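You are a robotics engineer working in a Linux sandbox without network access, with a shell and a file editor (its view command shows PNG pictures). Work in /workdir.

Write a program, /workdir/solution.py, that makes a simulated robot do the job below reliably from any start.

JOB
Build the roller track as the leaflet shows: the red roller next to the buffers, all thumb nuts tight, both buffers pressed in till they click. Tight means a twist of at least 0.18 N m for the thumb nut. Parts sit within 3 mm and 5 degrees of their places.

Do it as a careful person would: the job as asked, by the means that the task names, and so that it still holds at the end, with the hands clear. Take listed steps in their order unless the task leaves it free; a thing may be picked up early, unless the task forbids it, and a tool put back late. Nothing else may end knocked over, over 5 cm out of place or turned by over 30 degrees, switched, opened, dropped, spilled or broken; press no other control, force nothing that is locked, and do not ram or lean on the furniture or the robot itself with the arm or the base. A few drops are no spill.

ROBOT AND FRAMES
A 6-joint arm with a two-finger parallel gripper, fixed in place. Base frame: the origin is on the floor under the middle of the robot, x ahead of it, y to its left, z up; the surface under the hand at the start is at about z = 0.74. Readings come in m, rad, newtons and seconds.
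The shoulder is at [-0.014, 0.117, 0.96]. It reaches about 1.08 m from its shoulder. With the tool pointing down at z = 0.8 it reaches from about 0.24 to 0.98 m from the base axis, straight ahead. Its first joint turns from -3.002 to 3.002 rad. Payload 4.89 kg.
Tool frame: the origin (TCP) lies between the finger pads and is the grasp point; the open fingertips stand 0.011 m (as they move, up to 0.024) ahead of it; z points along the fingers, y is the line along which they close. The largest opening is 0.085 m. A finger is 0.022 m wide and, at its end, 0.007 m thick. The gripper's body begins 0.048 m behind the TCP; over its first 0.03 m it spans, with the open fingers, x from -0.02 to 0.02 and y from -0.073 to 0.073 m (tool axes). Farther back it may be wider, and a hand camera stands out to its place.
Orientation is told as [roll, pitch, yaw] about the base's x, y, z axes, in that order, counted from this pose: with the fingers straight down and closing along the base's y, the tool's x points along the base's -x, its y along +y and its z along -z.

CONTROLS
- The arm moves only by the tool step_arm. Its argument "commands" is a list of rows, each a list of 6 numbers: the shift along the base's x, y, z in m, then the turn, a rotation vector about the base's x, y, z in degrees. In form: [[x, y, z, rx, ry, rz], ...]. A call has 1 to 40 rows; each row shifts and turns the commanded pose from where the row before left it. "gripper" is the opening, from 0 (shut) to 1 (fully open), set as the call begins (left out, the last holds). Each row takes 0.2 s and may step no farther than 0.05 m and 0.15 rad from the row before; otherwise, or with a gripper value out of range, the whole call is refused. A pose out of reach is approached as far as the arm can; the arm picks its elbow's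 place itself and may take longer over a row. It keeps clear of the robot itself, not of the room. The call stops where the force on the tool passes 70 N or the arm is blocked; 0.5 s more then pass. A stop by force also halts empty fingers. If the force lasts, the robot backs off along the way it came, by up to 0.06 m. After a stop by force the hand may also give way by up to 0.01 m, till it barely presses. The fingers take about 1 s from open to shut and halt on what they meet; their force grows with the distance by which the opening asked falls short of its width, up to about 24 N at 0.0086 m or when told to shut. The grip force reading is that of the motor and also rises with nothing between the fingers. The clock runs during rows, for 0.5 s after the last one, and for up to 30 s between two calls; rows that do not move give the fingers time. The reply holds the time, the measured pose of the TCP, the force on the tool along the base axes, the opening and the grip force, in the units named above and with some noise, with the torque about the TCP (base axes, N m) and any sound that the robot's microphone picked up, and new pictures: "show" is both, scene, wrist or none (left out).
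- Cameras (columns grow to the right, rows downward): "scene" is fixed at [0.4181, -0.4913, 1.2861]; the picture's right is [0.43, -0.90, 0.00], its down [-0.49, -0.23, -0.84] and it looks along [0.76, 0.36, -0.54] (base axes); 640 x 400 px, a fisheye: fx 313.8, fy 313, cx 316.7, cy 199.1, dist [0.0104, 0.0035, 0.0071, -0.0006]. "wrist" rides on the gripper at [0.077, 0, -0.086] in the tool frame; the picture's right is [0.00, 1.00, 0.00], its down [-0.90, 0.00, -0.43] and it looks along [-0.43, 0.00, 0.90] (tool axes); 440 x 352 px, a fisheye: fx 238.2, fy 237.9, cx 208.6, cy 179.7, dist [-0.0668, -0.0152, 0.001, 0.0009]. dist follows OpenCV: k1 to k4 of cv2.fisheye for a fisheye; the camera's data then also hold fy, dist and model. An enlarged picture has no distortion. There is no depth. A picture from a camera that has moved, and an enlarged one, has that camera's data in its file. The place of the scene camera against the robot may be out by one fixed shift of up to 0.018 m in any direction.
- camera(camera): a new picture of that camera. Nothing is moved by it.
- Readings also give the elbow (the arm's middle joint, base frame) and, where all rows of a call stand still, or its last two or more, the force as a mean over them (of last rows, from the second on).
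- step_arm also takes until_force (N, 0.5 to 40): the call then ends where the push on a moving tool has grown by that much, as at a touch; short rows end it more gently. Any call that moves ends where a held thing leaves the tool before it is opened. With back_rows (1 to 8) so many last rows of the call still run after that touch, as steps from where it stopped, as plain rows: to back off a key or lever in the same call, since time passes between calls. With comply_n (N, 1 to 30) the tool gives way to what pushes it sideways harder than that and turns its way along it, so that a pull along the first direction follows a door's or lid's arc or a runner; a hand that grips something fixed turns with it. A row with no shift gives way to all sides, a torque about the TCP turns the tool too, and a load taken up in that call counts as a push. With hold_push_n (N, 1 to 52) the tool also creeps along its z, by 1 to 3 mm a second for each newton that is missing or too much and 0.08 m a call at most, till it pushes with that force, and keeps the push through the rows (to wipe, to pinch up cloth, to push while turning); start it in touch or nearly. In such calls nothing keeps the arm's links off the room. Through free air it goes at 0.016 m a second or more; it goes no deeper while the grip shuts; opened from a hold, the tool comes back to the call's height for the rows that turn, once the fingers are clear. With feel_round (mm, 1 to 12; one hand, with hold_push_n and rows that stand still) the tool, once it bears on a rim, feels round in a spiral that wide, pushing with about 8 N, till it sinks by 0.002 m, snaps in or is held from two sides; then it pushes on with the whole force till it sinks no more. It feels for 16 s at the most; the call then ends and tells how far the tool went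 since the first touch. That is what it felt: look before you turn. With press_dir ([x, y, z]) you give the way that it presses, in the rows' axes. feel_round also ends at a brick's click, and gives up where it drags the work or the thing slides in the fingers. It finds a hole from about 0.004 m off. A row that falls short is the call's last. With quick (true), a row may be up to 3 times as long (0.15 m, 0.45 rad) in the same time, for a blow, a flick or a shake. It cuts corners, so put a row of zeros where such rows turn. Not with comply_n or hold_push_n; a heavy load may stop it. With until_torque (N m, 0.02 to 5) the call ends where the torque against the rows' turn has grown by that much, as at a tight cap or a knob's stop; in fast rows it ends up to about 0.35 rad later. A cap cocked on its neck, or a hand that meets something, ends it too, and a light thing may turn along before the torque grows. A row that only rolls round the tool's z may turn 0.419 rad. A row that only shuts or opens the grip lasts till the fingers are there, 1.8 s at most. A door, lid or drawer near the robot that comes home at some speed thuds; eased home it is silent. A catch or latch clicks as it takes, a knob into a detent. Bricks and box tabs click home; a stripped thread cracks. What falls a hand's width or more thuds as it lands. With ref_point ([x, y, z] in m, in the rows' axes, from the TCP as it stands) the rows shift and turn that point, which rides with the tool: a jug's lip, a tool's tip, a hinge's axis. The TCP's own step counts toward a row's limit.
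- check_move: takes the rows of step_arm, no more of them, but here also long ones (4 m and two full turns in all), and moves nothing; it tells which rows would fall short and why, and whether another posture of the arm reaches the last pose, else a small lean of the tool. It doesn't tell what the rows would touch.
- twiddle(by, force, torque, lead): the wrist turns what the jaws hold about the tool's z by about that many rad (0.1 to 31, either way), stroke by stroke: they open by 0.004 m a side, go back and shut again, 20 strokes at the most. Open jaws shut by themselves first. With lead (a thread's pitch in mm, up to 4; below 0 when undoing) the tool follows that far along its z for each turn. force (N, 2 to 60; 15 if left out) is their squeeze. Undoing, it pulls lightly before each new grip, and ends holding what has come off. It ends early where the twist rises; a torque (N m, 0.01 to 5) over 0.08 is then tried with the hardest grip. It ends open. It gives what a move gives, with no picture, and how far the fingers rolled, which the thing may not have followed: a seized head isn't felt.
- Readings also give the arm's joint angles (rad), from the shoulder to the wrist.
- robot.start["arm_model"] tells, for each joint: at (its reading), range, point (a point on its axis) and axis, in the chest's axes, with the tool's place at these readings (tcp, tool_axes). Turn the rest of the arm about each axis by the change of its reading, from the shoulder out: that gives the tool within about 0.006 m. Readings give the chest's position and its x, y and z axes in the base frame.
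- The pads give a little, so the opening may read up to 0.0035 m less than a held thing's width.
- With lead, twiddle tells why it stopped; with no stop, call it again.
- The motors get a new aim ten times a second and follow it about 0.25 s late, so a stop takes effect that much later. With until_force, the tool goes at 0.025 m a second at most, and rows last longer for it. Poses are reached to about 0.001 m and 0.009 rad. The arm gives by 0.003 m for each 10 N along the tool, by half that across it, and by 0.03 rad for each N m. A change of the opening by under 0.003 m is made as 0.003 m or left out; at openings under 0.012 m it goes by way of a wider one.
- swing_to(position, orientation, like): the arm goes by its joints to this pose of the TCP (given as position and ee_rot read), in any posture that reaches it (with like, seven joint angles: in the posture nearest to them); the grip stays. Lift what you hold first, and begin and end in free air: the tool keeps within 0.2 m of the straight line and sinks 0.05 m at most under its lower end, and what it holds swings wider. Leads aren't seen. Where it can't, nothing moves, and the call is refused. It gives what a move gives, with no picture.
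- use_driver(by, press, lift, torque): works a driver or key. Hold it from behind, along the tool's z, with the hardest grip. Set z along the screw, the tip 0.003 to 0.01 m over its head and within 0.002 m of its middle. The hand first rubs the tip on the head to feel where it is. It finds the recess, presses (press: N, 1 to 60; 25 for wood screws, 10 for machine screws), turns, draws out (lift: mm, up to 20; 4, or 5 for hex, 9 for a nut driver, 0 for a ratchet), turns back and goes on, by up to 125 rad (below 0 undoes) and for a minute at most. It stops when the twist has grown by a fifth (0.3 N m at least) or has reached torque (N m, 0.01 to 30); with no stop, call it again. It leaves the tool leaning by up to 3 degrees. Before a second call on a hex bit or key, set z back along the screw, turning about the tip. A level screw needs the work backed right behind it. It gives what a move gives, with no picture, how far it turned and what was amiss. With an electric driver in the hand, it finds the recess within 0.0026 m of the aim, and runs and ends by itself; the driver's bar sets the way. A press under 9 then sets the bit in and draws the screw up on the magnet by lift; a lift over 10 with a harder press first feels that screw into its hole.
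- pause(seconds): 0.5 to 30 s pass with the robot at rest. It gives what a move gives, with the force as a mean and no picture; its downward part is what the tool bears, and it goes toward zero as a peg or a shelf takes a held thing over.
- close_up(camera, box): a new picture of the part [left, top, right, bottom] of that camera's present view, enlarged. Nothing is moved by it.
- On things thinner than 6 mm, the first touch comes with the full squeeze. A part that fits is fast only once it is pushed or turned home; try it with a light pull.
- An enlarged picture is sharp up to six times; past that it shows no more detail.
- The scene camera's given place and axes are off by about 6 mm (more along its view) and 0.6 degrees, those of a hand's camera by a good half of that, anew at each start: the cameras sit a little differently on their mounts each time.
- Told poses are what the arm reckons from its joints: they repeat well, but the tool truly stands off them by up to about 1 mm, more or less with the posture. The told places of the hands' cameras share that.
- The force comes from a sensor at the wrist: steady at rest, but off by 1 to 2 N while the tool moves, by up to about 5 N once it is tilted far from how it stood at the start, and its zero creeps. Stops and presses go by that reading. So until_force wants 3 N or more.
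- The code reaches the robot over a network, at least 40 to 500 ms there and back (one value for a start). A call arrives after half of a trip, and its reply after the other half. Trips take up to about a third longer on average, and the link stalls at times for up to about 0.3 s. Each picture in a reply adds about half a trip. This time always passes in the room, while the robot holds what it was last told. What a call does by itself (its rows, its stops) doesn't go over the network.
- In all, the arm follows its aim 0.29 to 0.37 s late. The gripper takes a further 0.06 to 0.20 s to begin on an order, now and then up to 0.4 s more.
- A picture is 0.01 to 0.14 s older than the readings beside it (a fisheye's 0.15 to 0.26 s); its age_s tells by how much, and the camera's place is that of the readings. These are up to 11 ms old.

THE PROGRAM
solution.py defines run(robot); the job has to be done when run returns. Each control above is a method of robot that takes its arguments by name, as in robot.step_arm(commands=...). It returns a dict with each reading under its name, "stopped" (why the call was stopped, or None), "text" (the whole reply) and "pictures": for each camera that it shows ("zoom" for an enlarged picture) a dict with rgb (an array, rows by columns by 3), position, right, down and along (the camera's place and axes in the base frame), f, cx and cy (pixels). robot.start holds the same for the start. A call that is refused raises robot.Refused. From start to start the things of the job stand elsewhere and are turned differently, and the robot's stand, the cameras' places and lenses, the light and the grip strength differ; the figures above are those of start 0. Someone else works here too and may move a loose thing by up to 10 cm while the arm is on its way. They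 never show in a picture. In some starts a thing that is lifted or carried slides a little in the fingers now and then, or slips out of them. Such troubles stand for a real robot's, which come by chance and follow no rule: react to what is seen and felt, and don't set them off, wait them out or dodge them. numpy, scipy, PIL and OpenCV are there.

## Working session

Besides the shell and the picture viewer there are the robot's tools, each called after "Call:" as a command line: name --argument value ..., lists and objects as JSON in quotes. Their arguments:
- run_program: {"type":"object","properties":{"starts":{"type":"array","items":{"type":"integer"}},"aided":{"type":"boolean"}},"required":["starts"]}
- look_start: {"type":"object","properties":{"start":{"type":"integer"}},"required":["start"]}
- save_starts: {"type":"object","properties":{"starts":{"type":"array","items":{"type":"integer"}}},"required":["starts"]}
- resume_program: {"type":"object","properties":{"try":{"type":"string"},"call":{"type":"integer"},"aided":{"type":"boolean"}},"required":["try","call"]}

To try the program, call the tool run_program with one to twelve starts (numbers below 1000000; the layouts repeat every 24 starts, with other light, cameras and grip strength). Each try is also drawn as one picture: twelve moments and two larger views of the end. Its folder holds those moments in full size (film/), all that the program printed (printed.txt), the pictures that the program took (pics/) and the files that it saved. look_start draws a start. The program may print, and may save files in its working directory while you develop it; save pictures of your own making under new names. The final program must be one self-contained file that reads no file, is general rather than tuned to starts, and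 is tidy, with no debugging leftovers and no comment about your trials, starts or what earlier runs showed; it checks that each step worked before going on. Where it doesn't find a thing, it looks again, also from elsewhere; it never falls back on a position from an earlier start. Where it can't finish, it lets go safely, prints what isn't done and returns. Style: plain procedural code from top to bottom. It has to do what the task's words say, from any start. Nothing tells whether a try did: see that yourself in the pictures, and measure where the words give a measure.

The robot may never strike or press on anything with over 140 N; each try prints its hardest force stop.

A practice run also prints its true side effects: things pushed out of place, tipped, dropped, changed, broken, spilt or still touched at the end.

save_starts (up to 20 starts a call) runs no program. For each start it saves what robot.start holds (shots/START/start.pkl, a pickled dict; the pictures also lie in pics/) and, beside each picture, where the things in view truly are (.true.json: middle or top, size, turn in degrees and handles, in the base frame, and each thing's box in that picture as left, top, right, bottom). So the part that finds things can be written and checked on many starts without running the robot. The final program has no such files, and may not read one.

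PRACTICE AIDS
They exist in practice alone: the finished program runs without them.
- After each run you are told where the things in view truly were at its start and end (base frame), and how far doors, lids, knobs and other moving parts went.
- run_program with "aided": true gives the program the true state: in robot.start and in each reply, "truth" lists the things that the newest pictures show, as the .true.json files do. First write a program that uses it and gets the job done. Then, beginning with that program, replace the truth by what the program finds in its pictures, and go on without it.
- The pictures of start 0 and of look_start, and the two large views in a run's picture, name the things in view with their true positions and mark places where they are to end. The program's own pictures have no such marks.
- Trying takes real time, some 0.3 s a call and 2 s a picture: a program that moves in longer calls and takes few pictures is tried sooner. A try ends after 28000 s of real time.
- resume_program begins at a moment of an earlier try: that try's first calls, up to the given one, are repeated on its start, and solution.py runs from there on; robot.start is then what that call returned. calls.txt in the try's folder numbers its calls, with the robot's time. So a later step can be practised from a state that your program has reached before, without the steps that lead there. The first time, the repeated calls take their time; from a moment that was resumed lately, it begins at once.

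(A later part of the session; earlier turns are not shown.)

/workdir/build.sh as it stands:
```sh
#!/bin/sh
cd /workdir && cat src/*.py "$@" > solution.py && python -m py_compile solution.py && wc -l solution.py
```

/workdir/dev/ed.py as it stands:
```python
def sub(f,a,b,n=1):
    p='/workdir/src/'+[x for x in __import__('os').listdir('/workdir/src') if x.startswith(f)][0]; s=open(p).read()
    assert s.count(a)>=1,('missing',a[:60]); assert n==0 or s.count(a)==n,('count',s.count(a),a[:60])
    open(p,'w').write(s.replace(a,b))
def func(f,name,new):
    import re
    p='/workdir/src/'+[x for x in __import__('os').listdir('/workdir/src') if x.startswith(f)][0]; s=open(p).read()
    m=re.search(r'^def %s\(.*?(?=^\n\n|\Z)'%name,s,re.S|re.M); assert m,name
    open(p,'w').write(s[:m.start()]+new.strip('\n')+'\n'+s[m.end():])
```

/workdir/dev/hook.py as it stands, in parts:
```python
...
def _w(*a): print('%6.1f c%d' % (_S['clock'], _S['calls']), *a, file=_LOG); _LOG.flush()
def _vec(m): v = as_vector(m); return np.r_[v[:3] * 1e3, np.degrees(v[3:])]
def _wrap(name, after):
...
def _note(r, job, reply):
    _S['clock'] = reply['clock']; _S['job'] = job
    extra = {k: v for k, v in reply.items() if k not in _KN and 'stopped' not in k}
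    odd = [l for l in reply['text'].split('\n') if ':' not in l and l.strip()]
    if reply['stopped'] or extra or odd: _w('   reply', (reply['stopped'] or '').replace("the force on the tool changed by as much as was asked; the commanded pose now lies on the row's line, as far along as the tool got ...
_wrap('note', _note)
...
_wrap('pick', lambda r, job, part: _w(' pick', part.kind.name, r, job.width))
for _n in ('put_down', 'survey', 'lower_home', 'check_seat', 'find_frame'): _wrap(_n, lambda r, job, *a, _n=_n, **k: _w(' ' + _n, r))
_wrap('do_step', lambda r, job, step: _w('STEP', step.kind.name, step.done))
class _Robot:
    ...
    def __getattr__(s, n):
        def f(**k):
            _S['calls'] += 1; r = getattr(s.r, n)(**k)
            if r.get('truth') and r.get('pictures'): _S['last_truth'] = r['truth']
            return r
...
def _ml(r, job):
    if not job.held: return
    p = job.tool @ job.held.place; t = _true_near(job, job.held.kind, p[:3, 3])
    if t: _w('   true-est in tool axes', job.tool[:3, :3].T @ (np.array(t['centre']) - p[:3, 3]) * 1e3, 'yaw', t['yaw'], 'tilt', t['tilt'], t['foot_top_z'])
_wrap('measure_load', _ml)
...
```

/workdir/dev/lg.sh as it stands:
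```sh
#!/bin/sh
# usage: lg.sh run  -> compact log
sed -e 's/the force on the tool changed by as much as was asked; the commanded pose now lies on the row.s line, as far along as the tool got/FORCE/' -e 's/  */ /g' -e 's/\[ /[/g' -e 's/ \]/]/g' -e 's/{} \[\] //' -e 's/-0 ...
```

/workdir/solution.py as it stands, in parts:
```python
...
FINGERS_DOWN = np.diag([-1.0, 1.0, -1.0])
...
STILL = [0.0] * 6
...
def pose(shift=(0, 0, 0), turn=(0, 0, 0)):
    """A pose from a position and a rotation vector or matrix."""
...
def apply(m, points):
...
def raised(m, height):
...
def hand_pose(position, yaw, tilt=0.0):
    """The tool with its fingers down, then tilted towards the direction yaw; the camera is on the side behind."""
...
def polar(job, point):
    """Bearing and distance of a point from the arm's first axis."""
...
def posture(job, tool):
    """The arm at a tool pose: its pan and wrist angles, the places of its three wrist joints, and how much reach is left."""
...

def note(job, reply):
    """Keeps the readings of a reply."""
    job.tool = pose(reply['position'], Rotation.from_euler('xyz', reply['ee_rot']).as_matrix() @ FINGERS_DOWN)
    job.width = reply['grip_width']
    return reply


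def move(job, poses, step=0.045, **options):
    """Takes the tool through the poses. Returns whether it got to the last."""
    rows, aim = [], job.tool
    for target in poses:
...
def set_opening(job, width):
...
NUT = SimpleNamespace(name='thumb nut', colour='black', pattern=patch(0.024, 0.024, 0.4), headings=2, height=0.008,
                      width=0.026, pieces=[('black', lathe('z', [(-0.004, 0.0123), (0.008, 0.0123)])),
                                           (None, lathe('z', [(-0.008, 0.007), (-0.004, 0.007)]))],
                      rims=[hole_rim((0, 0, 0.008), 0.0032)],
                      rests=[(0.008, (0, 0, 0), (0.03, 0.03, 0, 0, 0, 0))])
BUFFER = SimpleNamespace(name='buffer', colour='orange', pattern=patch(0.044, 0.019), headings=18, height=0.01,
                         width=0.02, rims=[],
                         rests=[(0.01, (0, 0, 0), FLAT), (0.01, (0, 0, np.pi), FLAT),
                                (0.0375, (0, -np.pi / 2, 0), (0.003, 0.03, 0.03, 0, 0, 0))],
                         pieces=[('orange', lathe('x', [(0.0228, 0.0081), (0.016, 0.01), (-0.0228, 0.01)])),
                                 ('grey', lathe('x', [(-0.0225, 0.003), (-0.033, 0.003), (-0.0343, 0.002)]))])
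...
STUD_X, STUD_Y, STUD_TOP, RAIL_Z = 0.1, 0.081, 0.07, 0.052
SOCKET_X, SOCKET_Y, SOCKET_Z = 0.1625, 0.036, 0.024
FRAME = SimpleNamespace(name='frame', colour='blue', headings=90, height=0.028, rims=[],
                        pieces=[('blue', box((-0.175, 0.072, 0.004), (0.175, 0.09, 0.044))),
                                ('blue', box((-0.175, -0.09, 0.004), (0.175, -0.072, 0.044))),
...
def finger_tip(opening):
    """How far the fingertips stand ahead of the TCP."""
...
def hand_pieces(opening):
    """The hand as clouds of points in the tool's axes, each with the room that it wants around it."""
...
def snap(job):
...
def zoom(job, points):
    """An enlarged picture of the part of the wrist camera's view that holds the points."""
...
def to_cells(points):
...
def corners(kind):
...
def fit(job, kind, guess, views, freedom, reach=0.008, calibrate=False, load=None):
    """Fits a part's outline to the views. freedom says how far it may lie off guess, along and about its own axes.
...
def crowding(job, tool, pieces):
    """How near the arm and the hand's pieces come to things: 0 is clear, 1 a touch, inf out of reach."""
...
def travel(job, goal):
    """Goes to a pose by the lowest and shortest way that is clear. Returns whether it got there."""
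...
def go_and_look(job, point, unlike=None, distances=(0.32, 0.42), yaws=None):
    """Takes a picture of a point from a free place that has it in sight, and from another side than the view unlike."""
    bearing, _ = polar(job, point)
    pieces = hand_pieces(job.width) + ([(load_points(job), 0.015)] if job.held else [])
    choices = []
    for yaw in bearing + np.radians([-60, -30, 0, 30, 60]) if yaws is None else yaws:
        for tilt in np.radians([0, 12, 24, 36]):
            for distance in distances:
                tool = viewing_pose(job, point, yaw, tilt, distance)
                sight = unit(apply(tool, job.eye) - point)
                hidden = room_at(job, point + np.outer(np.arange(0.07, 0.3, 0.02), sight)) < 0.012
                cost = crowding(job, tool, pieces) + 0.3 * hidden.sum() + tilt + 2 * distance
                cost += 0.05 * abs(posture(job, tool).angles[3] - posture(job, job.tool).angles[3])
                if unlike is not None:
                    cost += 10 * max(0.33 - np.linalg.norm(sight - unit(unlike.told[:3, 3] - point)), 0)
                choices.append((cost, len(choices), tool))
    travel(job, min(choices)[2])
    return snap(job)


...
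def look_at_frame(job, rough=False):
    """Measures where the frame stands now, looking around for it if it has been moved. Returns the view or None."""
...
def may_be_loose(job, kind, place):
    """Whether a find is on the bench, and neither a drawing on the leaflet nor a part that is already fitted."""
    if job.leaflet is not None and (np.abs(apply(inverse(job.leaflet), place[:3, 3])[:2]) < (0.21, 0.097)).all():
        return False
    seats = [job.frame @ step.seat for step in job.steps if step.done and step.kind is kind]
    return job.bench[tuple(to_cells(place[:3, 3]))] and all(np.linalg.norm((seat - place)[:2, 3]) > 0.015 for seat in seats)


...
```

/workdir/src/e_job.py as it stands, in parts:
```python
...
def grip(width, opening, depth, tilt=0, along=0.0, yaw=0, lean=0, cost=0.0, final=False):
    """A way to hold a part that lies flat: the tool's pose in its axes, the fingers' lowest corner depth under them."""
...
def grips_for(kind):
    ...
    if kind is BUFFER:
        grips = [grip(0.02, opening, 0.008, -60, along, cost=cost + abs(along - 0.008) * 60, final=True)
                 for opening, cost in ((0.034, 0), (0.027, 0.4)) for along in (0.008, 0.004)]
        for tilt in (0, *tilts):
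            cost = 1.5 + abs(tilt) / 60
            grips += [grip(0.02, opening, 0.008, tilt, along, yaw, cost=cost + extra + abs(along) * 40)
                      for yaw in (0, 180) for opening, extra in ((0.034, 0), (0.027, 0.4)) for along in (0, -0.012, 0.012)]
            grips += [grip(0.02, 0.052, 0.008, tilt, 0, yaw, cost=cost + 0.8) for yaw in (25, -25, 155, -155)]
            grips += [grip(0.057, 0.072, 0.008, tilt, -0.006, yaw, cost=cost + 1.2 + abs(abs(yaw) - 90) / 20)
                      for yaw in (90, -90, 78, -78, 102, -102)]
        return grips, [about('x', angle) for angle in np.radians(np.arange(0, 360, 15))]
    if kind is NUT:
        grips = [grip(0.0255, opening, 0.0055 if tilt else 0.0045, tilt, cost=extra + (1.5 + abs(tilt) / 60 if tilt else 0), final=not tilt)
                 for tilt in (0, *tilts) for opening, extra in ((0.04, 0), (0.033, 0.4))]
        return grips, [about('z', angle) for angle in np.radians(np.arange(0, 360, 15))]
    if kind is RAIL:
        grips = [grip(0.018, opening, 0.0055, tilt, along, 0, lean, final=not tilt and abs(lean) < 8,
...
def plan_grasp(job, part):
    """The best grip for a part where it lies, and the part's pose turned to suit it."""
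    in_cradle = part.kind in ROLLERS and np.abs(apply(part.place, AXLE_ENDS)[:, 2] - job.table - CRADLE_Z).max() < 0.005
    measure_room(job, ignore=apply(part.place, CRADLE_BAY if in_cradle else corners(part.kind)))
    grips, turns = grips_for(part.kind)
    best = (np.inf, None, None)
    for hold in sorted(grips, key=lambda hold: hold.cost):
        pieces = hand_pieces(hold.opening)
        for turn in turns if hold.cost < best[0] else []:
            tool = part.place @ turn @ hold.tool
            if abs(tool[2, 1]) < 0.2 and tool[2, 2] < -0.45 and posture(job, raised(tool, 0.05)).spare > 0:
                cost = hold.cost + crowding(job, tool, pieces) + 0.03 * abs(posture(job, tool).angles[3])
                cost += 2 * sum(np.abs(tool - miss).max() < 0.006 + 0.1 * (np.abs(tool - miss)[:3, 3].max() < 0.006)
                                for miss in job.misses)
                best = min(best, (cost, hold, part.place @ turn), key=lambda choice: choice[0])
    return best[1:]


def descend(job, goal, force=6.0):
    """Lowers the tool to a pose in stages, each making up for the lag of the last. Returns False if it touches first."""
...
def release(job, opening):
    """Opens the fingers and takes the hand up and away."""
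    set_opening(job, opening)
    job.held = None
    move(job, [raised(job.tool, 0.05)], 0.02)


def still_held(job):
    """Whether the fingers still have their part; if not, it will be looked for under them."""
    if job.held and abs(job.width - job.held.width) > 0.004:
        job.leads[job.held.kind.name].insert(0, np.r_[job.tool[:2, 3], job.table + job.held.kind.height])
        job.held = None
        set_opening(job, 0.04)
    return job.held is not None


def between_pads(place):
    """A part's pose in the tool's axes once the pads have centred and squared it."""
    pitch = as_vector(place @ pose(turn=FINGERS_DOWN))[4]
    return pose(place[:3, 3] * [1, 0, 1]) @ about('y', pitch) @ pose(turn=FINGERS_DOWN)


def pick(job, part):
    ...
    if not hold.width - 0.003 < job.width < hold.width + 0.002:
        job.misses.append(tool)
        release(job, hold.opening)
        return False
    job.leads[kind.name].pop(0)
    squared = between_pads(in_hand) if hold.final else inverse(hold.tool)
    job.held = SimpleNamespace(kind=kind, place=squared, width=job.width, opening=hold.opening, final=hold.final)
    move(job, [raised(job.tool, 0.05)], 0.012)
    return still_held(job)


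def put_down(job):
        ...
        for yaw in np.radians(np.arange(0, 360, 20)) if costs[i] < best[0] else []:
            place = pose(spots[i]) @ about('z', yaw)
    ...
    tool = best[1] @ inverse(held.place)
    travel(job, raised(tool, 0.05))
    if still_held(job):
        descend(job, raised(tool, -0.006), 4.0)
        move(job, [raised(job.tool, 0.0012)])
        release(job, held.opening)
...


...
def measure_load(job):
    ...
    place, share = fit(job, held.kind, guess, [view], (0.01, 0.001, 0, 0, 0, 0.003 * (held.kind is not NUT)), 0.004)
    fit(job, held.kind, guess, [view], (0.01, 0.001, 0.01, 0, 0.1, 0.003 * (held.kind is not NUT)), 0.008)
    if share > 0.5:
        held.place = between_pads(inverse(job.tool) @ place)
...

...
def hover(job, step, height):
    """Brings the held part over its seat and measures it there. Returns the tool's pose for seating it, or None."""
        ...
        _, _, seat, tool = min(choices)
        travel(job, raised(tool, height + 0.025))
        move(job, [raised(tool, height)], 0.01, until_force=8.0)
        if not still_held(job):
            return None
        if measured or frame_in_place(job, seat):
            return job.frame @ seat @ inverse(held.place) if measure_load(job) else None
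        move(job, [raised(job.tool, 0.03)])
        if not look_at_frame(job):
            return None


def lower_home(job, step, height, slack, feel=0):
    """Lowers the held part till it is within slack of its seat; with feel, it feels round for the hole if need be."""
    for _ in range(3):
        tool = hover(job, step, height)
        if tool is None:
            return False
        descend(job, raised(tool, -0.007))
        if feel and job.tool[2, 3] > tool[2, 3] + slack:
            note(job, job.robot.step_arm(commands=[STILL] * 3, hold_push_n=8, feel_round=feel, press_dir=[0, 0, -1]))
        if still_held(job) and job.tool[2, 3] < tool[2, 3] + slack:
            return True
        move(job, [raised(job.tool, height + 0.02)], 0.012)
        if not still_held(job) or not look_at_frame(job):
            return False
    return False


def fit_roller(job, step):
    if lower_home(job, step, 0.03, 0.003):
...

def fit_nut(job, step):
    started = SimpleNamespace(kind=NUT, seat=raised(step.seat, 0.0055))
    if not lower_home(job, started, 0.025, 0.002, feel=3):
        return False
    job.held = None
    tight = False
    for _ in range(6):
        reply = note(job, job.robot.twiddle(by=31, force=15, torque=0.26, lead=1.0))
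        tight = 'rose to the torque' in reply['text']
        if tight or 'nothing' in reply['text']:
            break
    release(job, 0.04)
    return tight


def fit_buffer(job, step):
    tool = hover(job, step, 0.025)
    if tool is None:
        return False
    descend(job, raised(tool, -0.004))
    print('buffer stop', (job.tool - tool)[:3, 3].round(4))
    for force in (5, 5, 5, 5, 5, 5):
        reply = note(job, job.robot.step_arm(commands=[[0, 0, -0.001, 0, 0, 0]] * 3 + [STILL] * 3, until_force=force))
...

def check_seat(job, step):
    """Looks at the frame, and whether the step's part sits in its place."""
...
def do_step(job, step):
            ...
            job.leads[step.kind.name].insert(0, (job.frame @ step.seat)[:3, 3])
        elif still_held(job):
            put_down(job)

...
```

```bash
cd /workdir && cat > /tmp/e.py <<'E'
exec(open('/workdir/dev/ed.py').read())
func('a', 'note', '''
def note(job, reply):
    """Keeps the readings of a reply. If the fingers have lost their part, it will be looked for under them."""
    job.tool = pose(reply['position'], Rotation.from_euler('xyz', reply['ee_rot']).as_matrix() @ FINGERS_DOWN)
    job.width = reply['grip_width']
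    if job.held and job.width < job.held.width - 0.005:
        job.leads[job.held.kind.name].insert(0, np.r_[job.tool[:2, 3], job.table + job.held.kind.height])
        job.held = None
    return reply
''')
s=open('/workdir/src/e_job.py').read()
a=s.index('def still_held'); b=s.index('def between_pads')
open('/workdir/src/e_job.py','w').write(s[:a]+s[b:])
sub('e', "grip(0.057, 0.072", "grip(0.055, 0.072")
sub('e', """    set_opening(job, opening)
    job.held = None
""", """    job.held = None
    set_opening(job, opening)
""")
sub('e', "    return still_held(job)\n", "    return job.held is not None\n")
sub('e', """    travel(job, raised(tool, 0.05))
    if still_held(job):
""", """    travel(job, raised(tool, 0.05))
    if job.held:
""")
sub('e', """    fit(job, held.kind, guess, [view], (0.01, 0.001, 0.01, 0, 0.1, 0.003 * (held.kind is not NUT)), 0.008)
""", "")
sub('e', """                cost += 2 * sum(np.abs(tool - miss).max() < 0.006 + 0.1 * (np.abs(tool - miss)[:3, 3].max() < 0.006)
                                for miss in job.misses)
""", """                cost += 2 * sum((np.abs(tool - miss) < [0.1, 0.1, 0.1, 0.006]).all() for miss in job.misses)
""")
sub('e', """        travel(job, raised(tool, height + 0.025))
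        move(job, [raised(tool, height)], 0.01, until_force=8.0)
        if not still_held(job):
            return None
""", """        if not (travel(job, raised(tool, height + 0.025)) and move(job, [raised(tool, height)], 0.01, until_force=8.0)
                and job.held):
            return None
""")
sub('e', """        if not look_at_frame(job):
            return None
""", """        if not look_at_frame(job) or not job.held:
            return None
""")
func('e', 'lower_home', '''
def lower_home(job, step, height, slack, feel=0):
    """Lowers the held part till it is within slack of its seat; with feel, it feels round for the hole if need be."""
    for _ in range(3):
        tool = hover(job, step, height)
        if tool is None:
            return False
        descend(job, raised(tool, -0.007))
        if feel and job.held and job.tool[2, 3] > tool[2, 3] + slack:
            note(job, job.robot.step_arm(commands=[STILL] * 3, hold_push_n=8, feel_round=feel, press_dir=[0, 0, -1]))
        off = (job.tool - tool)[:3, 3]
        if job.held and -0.004 < off[2] < slack and np.linalg.norm(off[:2]) < 0.007:
            return True
        move(job, [raised(job.tool, height + 0.02)], 0.012)
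        if not job.held or not look_at_frame(job) or not job.held:
            return False
    return False
''')
func('e', 'fit_nut', '''
def fit_nut(job, step):
    """Sets the nut on its stud and turns it till the twist is well over what the job asks."""
    if not lower_home(job, SimpleNamespace(kind=NUT, seat=raised(step.seat, THREAD_RUN)), 0.025, 0.002, feel=3):
        return False
    job.held = None
    hand = pose(job.tool[:3, 3] - [0, 0, THREAD_RUN / 2], job.tool[:3, :3])
    for _ in range(6):
        reply = note(job, job.robot.twiddle(by=31, force=15, torque=NUT_TWIST, lead=1.0))
        tight = 'rose to the torque' in reply['text']
        if tight or 'nothing' in reply['text']:
            break
        move(job, [pose(hand[:3, 3], job.tool[:3, :3])])
    release(job, 0.04)
    return tight
''')
sub('e', "    hand = pose(job.tool[:3, 3] - [0, 0, THREAD_RUN / 2], job.tool[:3, :3])\n", "    halfway = job.tool[:3, 3] - [0, 0, THREAD_RUN / 2]\n")
sub('e', "pose(hand[:3, 3], job.tool[:3, :3])", "pose(halfway, job.tool[:3, :3])")
sub('b', "SOCKET_X, SOCKET_Y, SOCKET_Z = 0.1625, 0.036, 0.024\n", "SOCKET_X, SOCKET_Y, SOCKET_Z = 0.1625, 0.036, 0.024\nTHREAD_RUN, NUT_TWIST = 0.0055, 0.26\n")
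func('e', 'fit_buffer', '''
def fit_buffer(job, step):
    if lower_home(job, step, 0.025, 0.005, feel=3):
        release(job, 0.03)
        return True
    return False
''')
func('e', 'check_seat', '''
def press_home(job, step, force):
    """Presses on the middle of a fitted part with the shut fingertips. Returns whether it stands at its proper height."""
    body = apply(job.frame @ step.seat, corners(step.kind))
    top = np.r_[(job.frame @ step.seat)[:2, 3], body[:, 2].max() + finger_tip(0)]
    yaws = np.arctan2(job.frame[1, 0], job.frame[0, 0]) + np.pi / 2 * np.arange(4)
    tool = min((hand_pose(top, yaw) for yaw in yaws), key=lambda tool: crowding(job, tool, hand_pieces(0))
               + 0.05 * abs(posture(job, tool).angles[3] - posture(job, job.tool).angles[3]))
    set_opening(job, 0)
    if not travel(job, raised(tool, 0.04)):
        return False
    descend(job, raised(tool, 0.003), 4.0)
    if job.tool[2, 3] < tool[2, 3] + 0.009:
        note(job, job.robot.step_arm(commands=[STILL] * 10, hold_push_n=force))
    home = abs(job.tool[2, 3] - tool[2, 3]) < 0.002
    move(job, [raised(job.tool, 0.04)], 0.01)
    set_opening(job, 0.06)
    return home


def check_seat(job, step):
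    """Looks whether the step's part is in its place, and feels whether it is all the way down."""
    if look_at_frame(job) is None:
        return False
    seat, kind = job.frame @ step.seat, step.kind
    freedom = (0, 0.005, 0.005, 0, 0, 0) if kind is BUFFER else (0.005, 0.005, 0, 0, 0, 0.05)
    place, share = fit(job, kind, seat, [zoom(job, apply(seat, corners(kind)))], freedom, 0.004)
    in_place = share > 0.4 and np.linalg.norm((place - seat)[:3, 3]) < 0.004
    return in_place and press_home(job, step, 30 if kind is BUFFER else 6)
''')
sub('e', "        elif still_held(job):\n", "        elif job.held:\n")
sub('d', "return job.bench[tuple(to_cells(place[:3, 3]))] and all(np.linalg.norm((seat - place)[:2, 3]) > 0.015 for seat in seats)",
 """if any(np.linalg.norm((seat - place)[:2, 3]) < 0.015 for seat in seats):
        return False
    return job.bench[tuple(to_cells(place[:3, 3]))] and polar(job, place[:3, 3])[1] < 1.13""")
sub('d', "Whether a find is on the bench, and neither a drawing on the leaflet nor a part that is already fitted.", "Whether a find is on the bench within reach, and neither a drawing on the leaflet nor a fitted part.")
sub('d', "    travel(job, min(choices)[2])\n    return snap(job)", "    if min(choices)[0] < np.inf:\n        travel(job, min(choices)[2])\n    return snap(job)")
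E
python /tmp/e.py; grep -n still_held src/*; python - <<'E'
s=open('/workdir/dev/hook.py').read()
s=s.replace("""    if reply['stopped'] or extra or odd:""","""    if 'hold_push_n' in _S.get('args', {}): _w('   pushed', reply['position'], reply['contact_force'])
    if reply['stopped'] or extra or odd:""")
s=s.replace("_S['calls'] += 1; r =","_S['calls'] += 1; _S['args'] = k; r =")
s=s.replace("'lower_home', 'check_seat',","'lower_home', 'press_home', 'check_seat',")
s=s.replace("_wrap('do_step', lambda","_wrap('travel', lambda r, job, goal: r or _w('  TRAVEL SHORT', (job.tool - goal)[:3, 3] * 1e3))\n_wrap('do_step', lambda",1)
s=s.replace("'yaw', t['yaw'], 'tilt', t['tilt'], t['foot_top_z'])","'yaw', t['yaw'], 'tilt', t['tilt'], t['foot_top_z'], 'held', _vec(job.held.place @ pose(turn=FINGERS_DOWN)))")
open('/workdir/dev/hook.py','w').write(s)
E
./build.sh dev/hook.py; python -m pyflakes solution.py 2>&1 | head; nproc
```

```text
1238 solution.py
python3.13: No module named pyflakes
2
```

Call:
run_program --starts '[36,37,38,39,40,41,42,43]' --aided true

```text
start 36: the program ran to its end; ended at 1493 s after 613 calls; force stops 0; side effects: none; picture: runs/023_start36/film.png
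truly, at the start (base frame, m): track frame middle [0.577, -0.154, 0.775], turned 46.0 degrees; steel roller middle [0.581, 0.294, 0.766], turned -118.0 degrees; steel roller middle [0.524, 0.188, 0.766], turned -118.0 degrees; steel roller middle [0.609, -0.461, 0.766], turned -112.0 degrees; steel roller middle [0.586, -0.516, 0.766], turned -112.0 degrees; steel roller middle [0.564, -0.572, 0.766], turned -112.0 degrees; red roller middle [0.552, 0.241, 0.766], turned -118.0 degrees; guide rail middle [0.791, -0.186, 0.748], turned -89.0 degrees; guide rail middle [0.848, -0.253, 0.748], turned -89.0 degrees; thumb nut middle [0.772, 0.273, 0.748], turned 161.0 degrees; thumb nut middle [0.756, 0.149, 0.748], turned 21.0 degrees; thumb nut middle [0.753, 0.345, 0.748], turned 167.0 degrees; rubber buffer middle [0.784, -0.399, 0.75], turned 178.0 degrees; rubber buffer middle [0.991, -0.512, 0.75], turned 107.0 degrees
truly, at the end (base frame, m): track frame middle [0.577, -0.154, 0.775], turned 46.0 degrees; steel roller middle [0.525, -0.208, 0.776], turned -134.0 degrees; steel roller middle [0.491, -0.244, 0.776], turned -134.0 degrees; steel roller middle [0.56, -0.172, 0.776], turned -134.0 degrees; steel roller middle [0.595, -0.137, 0.776], turned -134.0 degrees; steel roller middle [0.63, -0.1, 0.776], turned -134.0 degrees; red roller middle [0.664, -0.063, 0.776], turned 46.0 degrees; guide rail middle [0.635, -0.211, 0.792], turned -134.0 degrees; guide rail middle [0.39, -0.458, 0.748], turned -100.0 degrees; thumb nut middle [0.772, 0.273, 0.748], turned 161.0 degrees; thumb nut middle [0.756, 0.149, 0.748], turned 21.0 degrees; thumb nut middle [0.753, 0.345, 0.748], turned 167.0 degrees; rubber buffer middle [0.784, -0.399, 0.75], turned 178.0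 degrees; rubber buffer middle [0.991, -0.512, 0.75], turned 107.0 degrees; roller cradle middle [0.586, -0.516, 0.755], turned -112.0 degrees; paper lid middle [0.54, -0.812, 0.866], turned to -0.0 degrees (shut 0.0, open 100.0)
truly, parts that move: label remover bottle trigger turns from 0 (shut) to 20 (open) degrees: -0 at the start, -0 to -0 on the way, -0 at the end; paper lid turns from 0 (shut) to 100 (open) degrees: -0 at the start, -0 to -0 on the way, -0 at the end
Not done: guide rail, guide rail, thumb nut, thumb nut, thumb nut, thumb nut, buffer, buffer

start 37: the program ran to its end; ended at 2001 s after 627 calls; force stops 0; side effects: none; picture: runs/023_start37/film.png
truly, at the start (base frame, m): track frame middle [0.675, -0.125, 0.775], turned 126.0 degrees; steel roller middle [0.695, 0.277, 0.766], turned -119.0 degrees; steel roller middle [0.637, 0.172, 0.766], turned -119.0 degrees; steel roller middle [0.581, -0.422, 0.759], turned -96.0 degrees; steel roller middle [0.696, -0.477, 0.766], turned -59.0 degrees; steel roller middle [0.727, -0.528, 0.766], turned -59.0 degrees; red roller middle [0.666, 0.224, 0.766], turned -119.0 degrees; guide rail middle [0.901, -0.213, 0.748], turned -92.0 degrees; guide rail middle [0.948, -0.205, 0.748], turned -89.0 degrees; thumb nut middle [0.897, 0.171, 0.748], turned 108.0 degrees; thumb nut middle [0.972, 0.183, 0.748], turned -125.0 degrees; rubber buffer middle [0.851, -0.411, 0.75], turned 99.0 degrees; rubber buffer middle [0.955, -0.529, 0.772], turned 13.0 degrees; roller cradle middle [0.666, 0.224, 0.755], turned -119.0 degrees
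truly, at the end (base frame, m): track frame middle [0.674, -0.125, 0.775], turned 126.0 degrees; steel roller middle [0.69, -0.145, 0.776], turned 125.0 degrees; steel roller middle [0.747, -0.227, 0.776], turned 125.0 degrees; steel roller middle [0.718, -0.186, 0.776], turned -54.0 degrees; steel roller middle [0.66, -0.105, 0.776], turned -54.0 degrees; steel roller middle [0.631, -0.064, 0.776], turned 125.0 degrees; red roller middle [0.601, -0.024, 0.776], turned 126.0 degrees; guide rail middle [0.741, -0.079, 0.792], turned -55.0 degrees; guide rail middle [0.609, -0.173, 0.792], turned -54.0 degrees; thumb nut middle [0.799, -0.159, 0.808], turned 54.0 degrees; thumb nut middle [0.667, -0.254, 0.808], turned 179.0 degrees; thumb nut middle [0.682, 0.003, 0.808], turned -93.0 degrees; thumb nut middle [0.55, -0.091, 0.808], turned 85.0 degrees; rubber buffer middle [0.609, 0.028, 0.782], turned 51.0 degrees; rubber buffer middle [0.55, -0.014, 0.782], turned 39.0 degrees; roller cradle middle [0.666, 0.224, 0.755], turned -119.0 degrees
truly, parts that move: paper lid turns from 0 (shut) to 100 (open) degrees: -0 at the start, -0 to -0 on the way, -0 at the end; label remover bottle trigger turns from 0 (shut) to 20 (open) degrees: -0 at the start, -0 to -0 on the way, -0 at the end
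The roller track is built.

start 38: the program ran to its end; ended at 1746 s after 598 calls; force stops 0; side effects: none; picture: runs/023_start38/film.png
truly, at the start (base frame, m): track frame middle [0.612, -0.205, 0.775], turned -67.0 degrees; steel roller middle [0.61, 0.286, 0.766], turned -92.0 degrees; steel roller middle [0.634, 0.102, 0.758], turned 12.0 degrees; steel roller middle [0.61, -0.484, 0.766], turned -93.0 degrees; steel roller middle [0.607, -0.544, 0.766], turned -93.0 degrees; steel roller middle [0.604, -0.604, 0.766], turned -93.0 degrees; red roller middle [0.608, 0.226, 0.766], turned -92.0 degrees; guide rail middle [0.803, -0.214, 0.748], turned -92.0 degrees; guide rail middle [0.854, -0.23, 0.748], turned -90.0 degrees; thumb nut middle [0.841, 0.147, 0.748], turned 75.0 degrees; thumb nut middle [0.765, 0.244, 0.748], turned -71.0 degrees; thumb nut middle [0.89, 0.234, 0.748], turned -30.0 degrees; thumb nut middle [0.641, 0.363, 0.748], turned 94.0 degrees; rubber buffer middle [0.924, -0.411, 0.75], turned -122.0 degrees; rubber buffer middle [0.764, -0.531, 0.772], turned 21.0 degrees
truly, at the end (base frame, m): track frame middle [0.612, -0.205, 0.775], turned -67.0 degrees; steel roller middle [0.583, -0.136, 0.776], turned -67.0 degrees; steel roller middle [0.562, -0.09, 0.776], turned 113.0 degrees; steel roller middle [0.601, -0.183, 0.776], turned 113.0 degrees; steel roller middle [0.622, -0.228, 0.776], turned -67.0 degrees; steel roller middle [0.641, -0.274, 0.776], turned -67.0 degrees; red roller middle [0.661, -0.32, 0.776], turned -67.0 degrees; guide rail middle [0.537, -0.237, 0.792], turned -67.0 degrees; guide rail middle [0.686, -0.174, 0.792], turned -67.0 degrees; thumb nut middle [0.647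, -0.082, 0.808], turned 27.0 degrees; thumb nut middle [0.576, -0.329, 0.808], turned -151.0 degrees; thumb nut middle [0.725, -0.266, 0.808], turned -94.0 degrees; thumb nut middle [0.498, -0.145, 0.808], turned 14.0 degrees; rubber buffer middle [0.708, -0.341, 0.782], turned 121.0 degrees; rubber buffer middle [0.642, -0.369, 0.782], turned 125.0 degrees; buffer block middle [0.753, -0.502, 0.747], turned -68.0 degrees
truly, parts that move: paper lid turns from 0 (shut) to 100 (open) degrees: -0 at the start, -0 to -0 on the way, -0 at the end
The roller track is built.

start 39: the program ran to its end; ended at 1809 s after 573 calls; force stops 0; side effects: none; picture: runs/023_start39/film.png
truly, at the start (base frame, m): track frame middle [0.529, -0.276, 0.775], turned 33.0 degrees; steel roller middle [0.513, 0.203, 0.766], turned -70.0 degrees; steel roller middle [0.578, 0.044, 0.759], turned 177.0 degrees; steel roller middle [0.616, -0.509, 0.766], turned -102.0 degrees; steel roller middle [0.604, -0.567, 0.766], turned -102.0 degrees; steel roller middle [0.591, -0.626, 0.766], turned -102.0 degrees; red roller middle [0.533, 0.147, 0.766], turned -70.0 degrees; guide rail middle [0.762, -0.301, 0.748], turned -91.0 degrees; guide rail middle [0.8, -0.339, 0.748], turned -90.0 degrees; thumb nut middle [0.792, -0.043, 0.748], turned -174.0 degrees; thumb nut middle [0.866, 0.03, 0.748], turned 139.0 degrees; thumb nut middle [0.794, 0.14, 0.748], turned -1.0 degrees; thumb nut middle [0.89, 0.251, 0.748], turned -144.0 degrees; rubber buffer middle [0.876, -0.489, 0.75], turned -66.0 degrees; rubber buffer middle [0.811, -0.694, 0.75], turned 31.0 degrees; roller cradle middle [0.604, -0.567, 0.755], turned -102.0 degrees
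truly, at the end (base frame, m): track frame middle [0.529, -0.276, 0.775], turned 33.0 degrees; steel roller middle [0.424, -0.344, 0.776], turned -147.0 degrees; steel roller middle [0.466, -0.315, 0.776], turned -147.0 degrees; steel roller middle [0.508, -0.289, 0.776], turned -147.0 degrees; steel roller middle [0.55, -0.262, 0.776], turned 33.0 degrees; steel roller middle [0.591, -0.235, 0.776], turned -147.0 degrees; red roller middle [0.633, -0.207, 0.776], turned 33.0 degrees; guide rail middle [0.573, -0.344, 0.792], turned 33.0 degrees; guide rail middle [0.485, -0.208, 0.792], turned 33.0 degrees; thumb nut middle [0.489, -0.398, 0.808], turned 116.0 degrees; thumb nut middle [0.401, -0.263, 0.808], turned 39.0 degrees; thumb nut middle [0.657, -0.289, 0.808], turned -72.0 degrees; thumb nut middle [0.568, -0.153, 0.808], turned 143.0 degrees; rubber buffer middle [0.684, -0.217, 0.782], turned 51.0 degrees; rubber buffer middle [0.645, -0.157, 0.782], turned -155.0 degrees; leaflet middle [0.938, -0.226, 0.873], turned -87.0 degrees
truly, parts that move: paper lid turns from 0 (shut) to 100 (open) degrees: -0 at the start, -0 to -0 on the way, -0 at the end; label remover bottle trigger turns from 0 (shut) to 20 (open) degrees: -0 at the start, -0 to -0 on the way, -0 at the end; station power switch turns from -14 (shut) to 14 (open) degrees: 14 at the start, 14 to 14 on the way, 14 at the end
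The roller track is built.

start 40: the program ran to its end; ended at 2212 s after 656 calls; force stops 0; side effects: none; picture: runs/023_start40/film.png
truly, at the start (base frame, m): track frame middle [0.558, -0.089, 0.775], turned 131.0 degrees; steel roller middle [0.559, 0.295, 0.766], turned -101.0 degrees; steel roller middle [0.537, 0.177, 0.766], turned -101.0 degrees; steel roller middle [0.668, -0.425, 0.758], turned 176.0 degrees; steel roller middle [0.64, -0.555, 0.766], turned -83.0 degrees; steel roller middle [0.638, -0.64, 0.761], turned 128.0 degrees; red roller middle [0.548, 0.236, 0.766], turned -101.0 degrees; guide rail middle [0.775, -0.144, 0.748], turned -87.0 degrees; guide rail middle [0.849, -0.253, 0.748], turned -88.0 degrees; thumb nut middle [0.792, 0.17, 0.748], turned -40.0 degrees; thumb nut middle [0.734, 0.274, 0.748], turned -160.0 degrees; thumb nut middle [0.72, 0.155, 0.748], turned -166.0 degrees; thumb nut middle [0.681, 0.326, 0.748], turned -178.0 degrees; rubber buffer middle [0.97, -0.407, 0.75], turned -53.0 degrees; rubber buffer middle [0.948, -0.537, 0.75], turned 143.0 degrees
truly, at the end (base frame, m): track frame middle [0.558, -0.089, 0.775], turned 131.0 degrees; steel roller middle [0.608, -0.146, 0.776], turned 131.0 degrees; steel roller middle [0.64, -0.184, 0.776], turned -49.0 degrees; steel roller middle [0.575, -0.108, 0.776], turned -49.0 degrees; steel roller middle [0.541, -0.071, 0.776], turned -49.0 degrees; steel roller middle [0.508, -0.033, 0.776], turned -49.0 degrees; red roller middle [0.475, 0.004, 0.776], turned -49.0 degrees; guide rail middle [0.619, -0.036, 0.792], turned -48.0 degrees; guide rail middle [0.497, -0.143, 0.792], turned 131.0 degrees; thumb nut middle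 [0.431, -0.068, 0.808], turned -101.0 degrees; thumb nut middle [0.563, -0.218, 0.808], turned 127.0 degrees; thumb nut middle [0.685, -0.111, 0.808], turned 150.0 degrees; thumb nut middle [0.553, 0.039, 0.808], turned 120.0 degrees; rubber buffer middle [0.478, 0.056, 0.782], turned 122.0 degrees; rubber buffer middle [0.424, 0.009, 0.782], turned -93.0 degrees; roller cradle middle [0.548, 0.236, 0.755], turned -101.0 degrees
The roller track is built.

start 41: the program ran to its end; ended at 1873 s after 575 calls; force stops 0; side effects: none; picture: runs/023_start41/film.png
truly, at the start (base frame, m): track frame middle [0.545, -0.12, 0.775], turned 54.0 degrees; steel roller middle [0.662, 0.26, 0.766], turned -95.0 degrees; steel roller middle [0.652, 0.14, 0.766], turned -95.0 degrees; steel roller middle [0.59, -0.54, 0.766], turned -97.0 degrees; steel roller middle [0.583, -0.599, 0.766], turned -97.0 degrees; steel roller middle [0.575, -0.659, 0.766], turned -97.0 degrees; red roller middle [0.657, 0.2, 0.766], turned -95.0 degrees; guide rail middle [0.585, -0.374, 0.748], turned 179.0 degrees; guide rail middle [0.831, -0.246, 0.748], turned -93.0 degrees; thumb nut middle [0.84, 0.136, 0.748], turned -109.0 degrees; thumb nut middle [0.909, 0.15, 0.748], turned -100.0 degrees; thumb nut middle [0.959, 0.219, 0.748], turned -105.0 degrees; thumb nut middle [0.889, 0.2, 0.748], turned 84.0 degrees; rubber buffer middle [0.807, -0.442, 0.75], turned 84.0 degrees; rubber buffer middle [0.745, -0.619, 0.772], turned -27.0 degrees; roller cradle middle [0.583, -0.599, 0.755], turned -97.0 degrees
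truly, at the end (base frame, m): track frame middle [0.544, -0.12, 0.775], turned 54.0 degrees; steel roller middle [0.501, -0.182, 0.776], turned -126.0 degrees; steel roller middle [0.471, -0.222, 0.776], turned -126.0 degrees; steel roller middle [0.531, -0.142, 0.776], turned -126.0 degrees; steel roller middle [0.559, -0.1, 0.776], turned -126.0 degrees; steel roller middle [0.588, -0.059, 0.776], turned 54.0 degrees; red roller middle [0.618, -0.02, 0.776], turned -126.0 degrees; guide rail middle [0.61, -0.168, 0.792], turned 54.0 degrees; guide rail middle [0.479, -0.073, 0.792], turned -126.0 degrees; thumb nut middle [0.552, -0.249, 0.808], turned -170.0 degrees; thumb nut middle [0.42, -0.154, 0.808], turned 77.0 degrees; thumb nut middle [0.537, 0.008, 0.808], turned 146.0 degrees; thumb nut middle [0.669, -0.087, 0.808], turned 29.0 degrees; rubber buffer middle [0.669, -0.009, 0.782], turned 84.0 degrees; rubber buffer middle [0.61, 0.033, 0.782], turned -144.0 degrees; roller cradle middle [0.657, 0.2, 0.755], turned -95.0 degrees
truly, parts that move: paper lid turns from 0 (shut) to 100 (open) degrees: -0 at the start, -0 to -0 on the way, -0 at the end
The roller track is built.

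start 42: the program ran to its end; ended at 2031 s after 632 calls; force stops 0; side effects: none; picture: runs/023_start42/film.png
truly, at the start (base frame, m): track frame middle [0.499, -0.229, 0.775], turned 29.0 degrees; steel roller middle [0.554, 0.162, 0.766], turned -105.0 degrees; steel roller middle [0.523, 0.046, 0.766], turned -105.0 degrees; steel roller middle [0.628, -0.373, 0.755], turned 100.0 degrees; steel roller middle [0.517, -0.628, 0.766], turned -90.0 degrees; steel roller middle [0.517, -0.688, 0.766], turned -90.0 degrees; red roller middle [0.538, 0.104, 0.766], turned -105.0 degrees; guide rail middle [0.748, -0.237, 0.748], turned -86.0 degrees; guide rail middle [0.804, -0.324, 0.748], turned -91.0 degrees; thumb nut middle [0.755, -0.04, 0.748], turned 75.0 degrees; thumb nut middle [0.734, 0.056, 0.748], turned 126.0 degrees; thumb nut middle [0.785, 0.188, 0.748], turned 140.0 degrees; thumb nut middle [0.876, 0.209, 0.748], turned -43.0 degrees; rubber buffer middle [0.832, -0.539, 0.75], turned 53.0 degrees; rubber buffer middle [0.736, -0.715, 0.75], turned 173.0 degrees
truly, at the end (base frame, m): track frame middle [0.499, -0.229, 0.775], turned 29.0 degrees; steel roller middle [0.433, -0.266, 0.776], turned -151.0 degrees; steel roller middle [0.39, -0.291, 0.776], turned -151.0 degrees; steel roller middle [0.476, -0.24, 0.776], turned 29.0 degrees; steel roller middle [0.52, -0.217, 0.776], turned -151.0 degrees; steel roller middle [0.564, -0.191, 0.776], turned 29.0 degrees; red roller middle [0.607, -0.168, 0.776], turned 29.0 degrees; guide rail middle [0.458, -0.158, 0.792], turned -151.0 degrees; guide rail middle [0.538, -0.3, 0.792], turned -151.0 degrees; thumb nut middle [0.626, -0.251, 0.808], turned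 40.0 degrees; thumb nut middle [0.451, -0.349, 0.808], turned 58.0 degrees; thumb nut middle [0.372, -0.207, 0.808], turned 52.0 degrees; thumb nut middle [0.546, -0.11, 0.808], turned 15.0 degrees; rubber buffer middle [0.658, -0.181, 0.782], turned 44.0 degrees; rubber buffer middle [0.623, -0.118, 0.782], turned 50.0 degrees; roller cradle middle [0.538, 0.104, 0.755], turned -105.0 degrees
truly, parts that move: paper lid turns from 0 (shut) to 100 (open) degrees: -0 at the start, -0 to -0 on the way, -0 at the end
The roller track is built.

start 43: the program ran to its end; ended at 1871 s after 631 calls; force stops 0; side effects: none; picture: runs/023_start43/film.png
truly, at the start (base frame, m): track frame middle [0.566, -0.268, 0.775], turned -96.0 degrees; steel roller middle [0.584, 0.255, 0.766], turned -73.0 degrees; steel roller middle [0.607, 0.037, 0.755], turned 16.0 degrees; steel roller middle [0.563, -0.537, 0.766], turned -97.0 degrees; steel roller middle [0.555, -0.597, 0.766], turned -97.0 degrees; steel roller middle [0.547, -0.656, 0.766], turned -97.0 degrees; red roller middle [0.602, 0.198, 0.766], turned -73.0 degrees; guide rail middle [0.726, -0.319, 0.748], turned 98.0 degrees; guide rail middle [0.789, -0.281, 0.748], turned -89.0 degrees; thumb nut middle [0.782, -0.037, 0.748], turned -174.0 degrees; thumb nut middle [0.76, 0.17, 0.748], turned 32.0 degrees; thumb nut middle [0.835, 0.204, 0.748], turned -16.0 degrees; thumb nut middle [0.706, 0.336, 0.748], turned -13.0 degrees; rubber buffer middle [0.86, -0.379, 0.75], turned -70.0 degrees; rubber buffer middle [0.892, -0.487, 0.75], turned 172.0 degrees
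truly, at the end (base frame, m): track frame middle [0.565, -0.268, 0.775], turned -96.0 degrees; steel roller middle [0.574, -0.193, 0.776], turned -96.0 degrees; steel roller middle [0.579, -0.143, 0.776], turned -96.0 degrees; steel roller middle [0.569, -0.243, 0.776], turned -96.0 degrees; steel roller middle [0.561, -0.292, 0.776], turned -96.0 degrees; steel roller middle [0.557, -0.342, 0.776], turned -96.0 degrees; red roller middle [0.551, -0.392, 0.776], turned -96.0 degrees; guide rail middle [0.484, -0.259, 0.792], turned 84.0 degrees; guide rail middle [0.645, -0.277, 0.792], turned -96.0 degrees; thumb nut middle [0.474, -0.358, 0.808], turned 98.0 degrees; thumb nut middle [0.496, -0.159, 0.808], turned -25.0 degrees; thumb nut middle [0.635, -0.376, 0.808], turned -94.0 degrees; thumb nut middle [0.657, -0.177, 0.808], turned -55.0 degrees; rubber buffer middle [0.512, -0.425, 0.782], turned -136.0 degrees; rubber buffer middle [0.583, -0.433, 0.782], turned -12.0 degrees; roller cradle middle [0.555, -0.597, 0.755], turned -97.0 degrees
truly, parts that move: paper lid turns from 0 (shut) to 100 (open) degrees: -0 at the start, -0 to -0 on the way, -0 at the end
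The roller track is built.
```

```bash
cd /workdir; cat > dev/odd.sh <<'E'
#!/bin/sh
# usage: odd.sh run -> anomalies
for d in /workdir/runs/$1*; do echo "== $(basename $d)"; /workdir/dev/lg.sh $(basename $d)/ ${2:-190} | grep -E "False|left the|thud|crack|out of reach|TRAVEL|no grasp|survey|blocked|heard|put_down|gave up|nothing|drag|slid" | grep -v "final False\|'heard': 'snap'\| 4.*survey None$"; done
E
chmod +x dev/odd.sh; sed -i 's#/workdir/runs/$1\*/log.txt#/workdir/runs/${1%/}${3-*}/log.txt#' dev/lg.sh; sed -i 's#$(basename $d)/ ${2:-190}#$(basename $d) ${2:-190} ""#' dev/odd.sh; dev/odd.sh 023
```

```text
== 023_start36
 36.7 c24 survey None
 539.6 c270 check_seat False
 654.1 c317 lower_home False
 671.6 c324 put_down None
 788.9 c365 lower_home False
 806.4 c372 put_down None
 938.4 c413 lower_home False
 957.4 c420 put_down None
1063.0 c461 lower_home False
1081.3 c468 put_down None
1204.5 c509 lower_home False
1223.7 c516 put_down None
1340.5 c557 lower_home False
1358.1 c564 put_down None
1474.3 c605 lower_home False
1491.3 c612 put_down None
1491.3 c612 STEP guide rail False
== 023_start37
 32.5 c18 survey None
1193.8 c402 put_down None
1459.3 c455 pick thumb nut False 0.04
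1505.9 c478 put_down None
1790.0 c537 put_down None
1917.3 c592 put_down None
== 023_start38
 33.1 c24 survey None
1525.6 c486 put_down None
1639.8 c542 put_down None
1678.3 c563 put_down None
== 023_start39
1624.0 c484 put_down None
1738.1 c539 put_down None
== 023_start40
 390.0 c163 put_down None
 523.6 c218 put_down None
 724.9 c304 lower_home False
 745.5 c311 put_down None
1940.3 c548 pick buffer False 0.072
1995.3 c568 put_down None
2129.7 c622 put_down None
== 023_start41
1426.8 c447 put_down None
1793.8 c541 put_down None
== 023_start42
 541.8 c254 pick guide rail False 0.032
 657.1 c315 survey None
1759.3 c521 pick buffer False 0.072
1806.1 c542 put_down None
1953.8 c597 put_down None
== 023_start43
 35.7 c24 survey None
 867.1 c364 reply stopped in row 4: the held thing left the tool; the commanded pose is now the measured one [0.7207, -0.1501, 0.8356] [-0.3, 0.2, 0.1] 0.0
 867.1 c364 TRAVEL SHORT [245.9 208.58 -47.2]
 867.1 c364 lower_home False
1142.0 c425 put_down None
1650.5 c523 put_down None
1752.3 c572 reply stopped in row 17: the held thing left the tool; the commanded pose is now the measured one {'heard': 'thud'} [] [0.7517, -0.3454, 0.8906] [-0.6, -0.3, 0.2] 0.0
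1752.3 c572 TRAVEL SHORT [2.25 -2.29 72.33]
1752.3 c572 put_down None
1795.9 c595 put_down None
```

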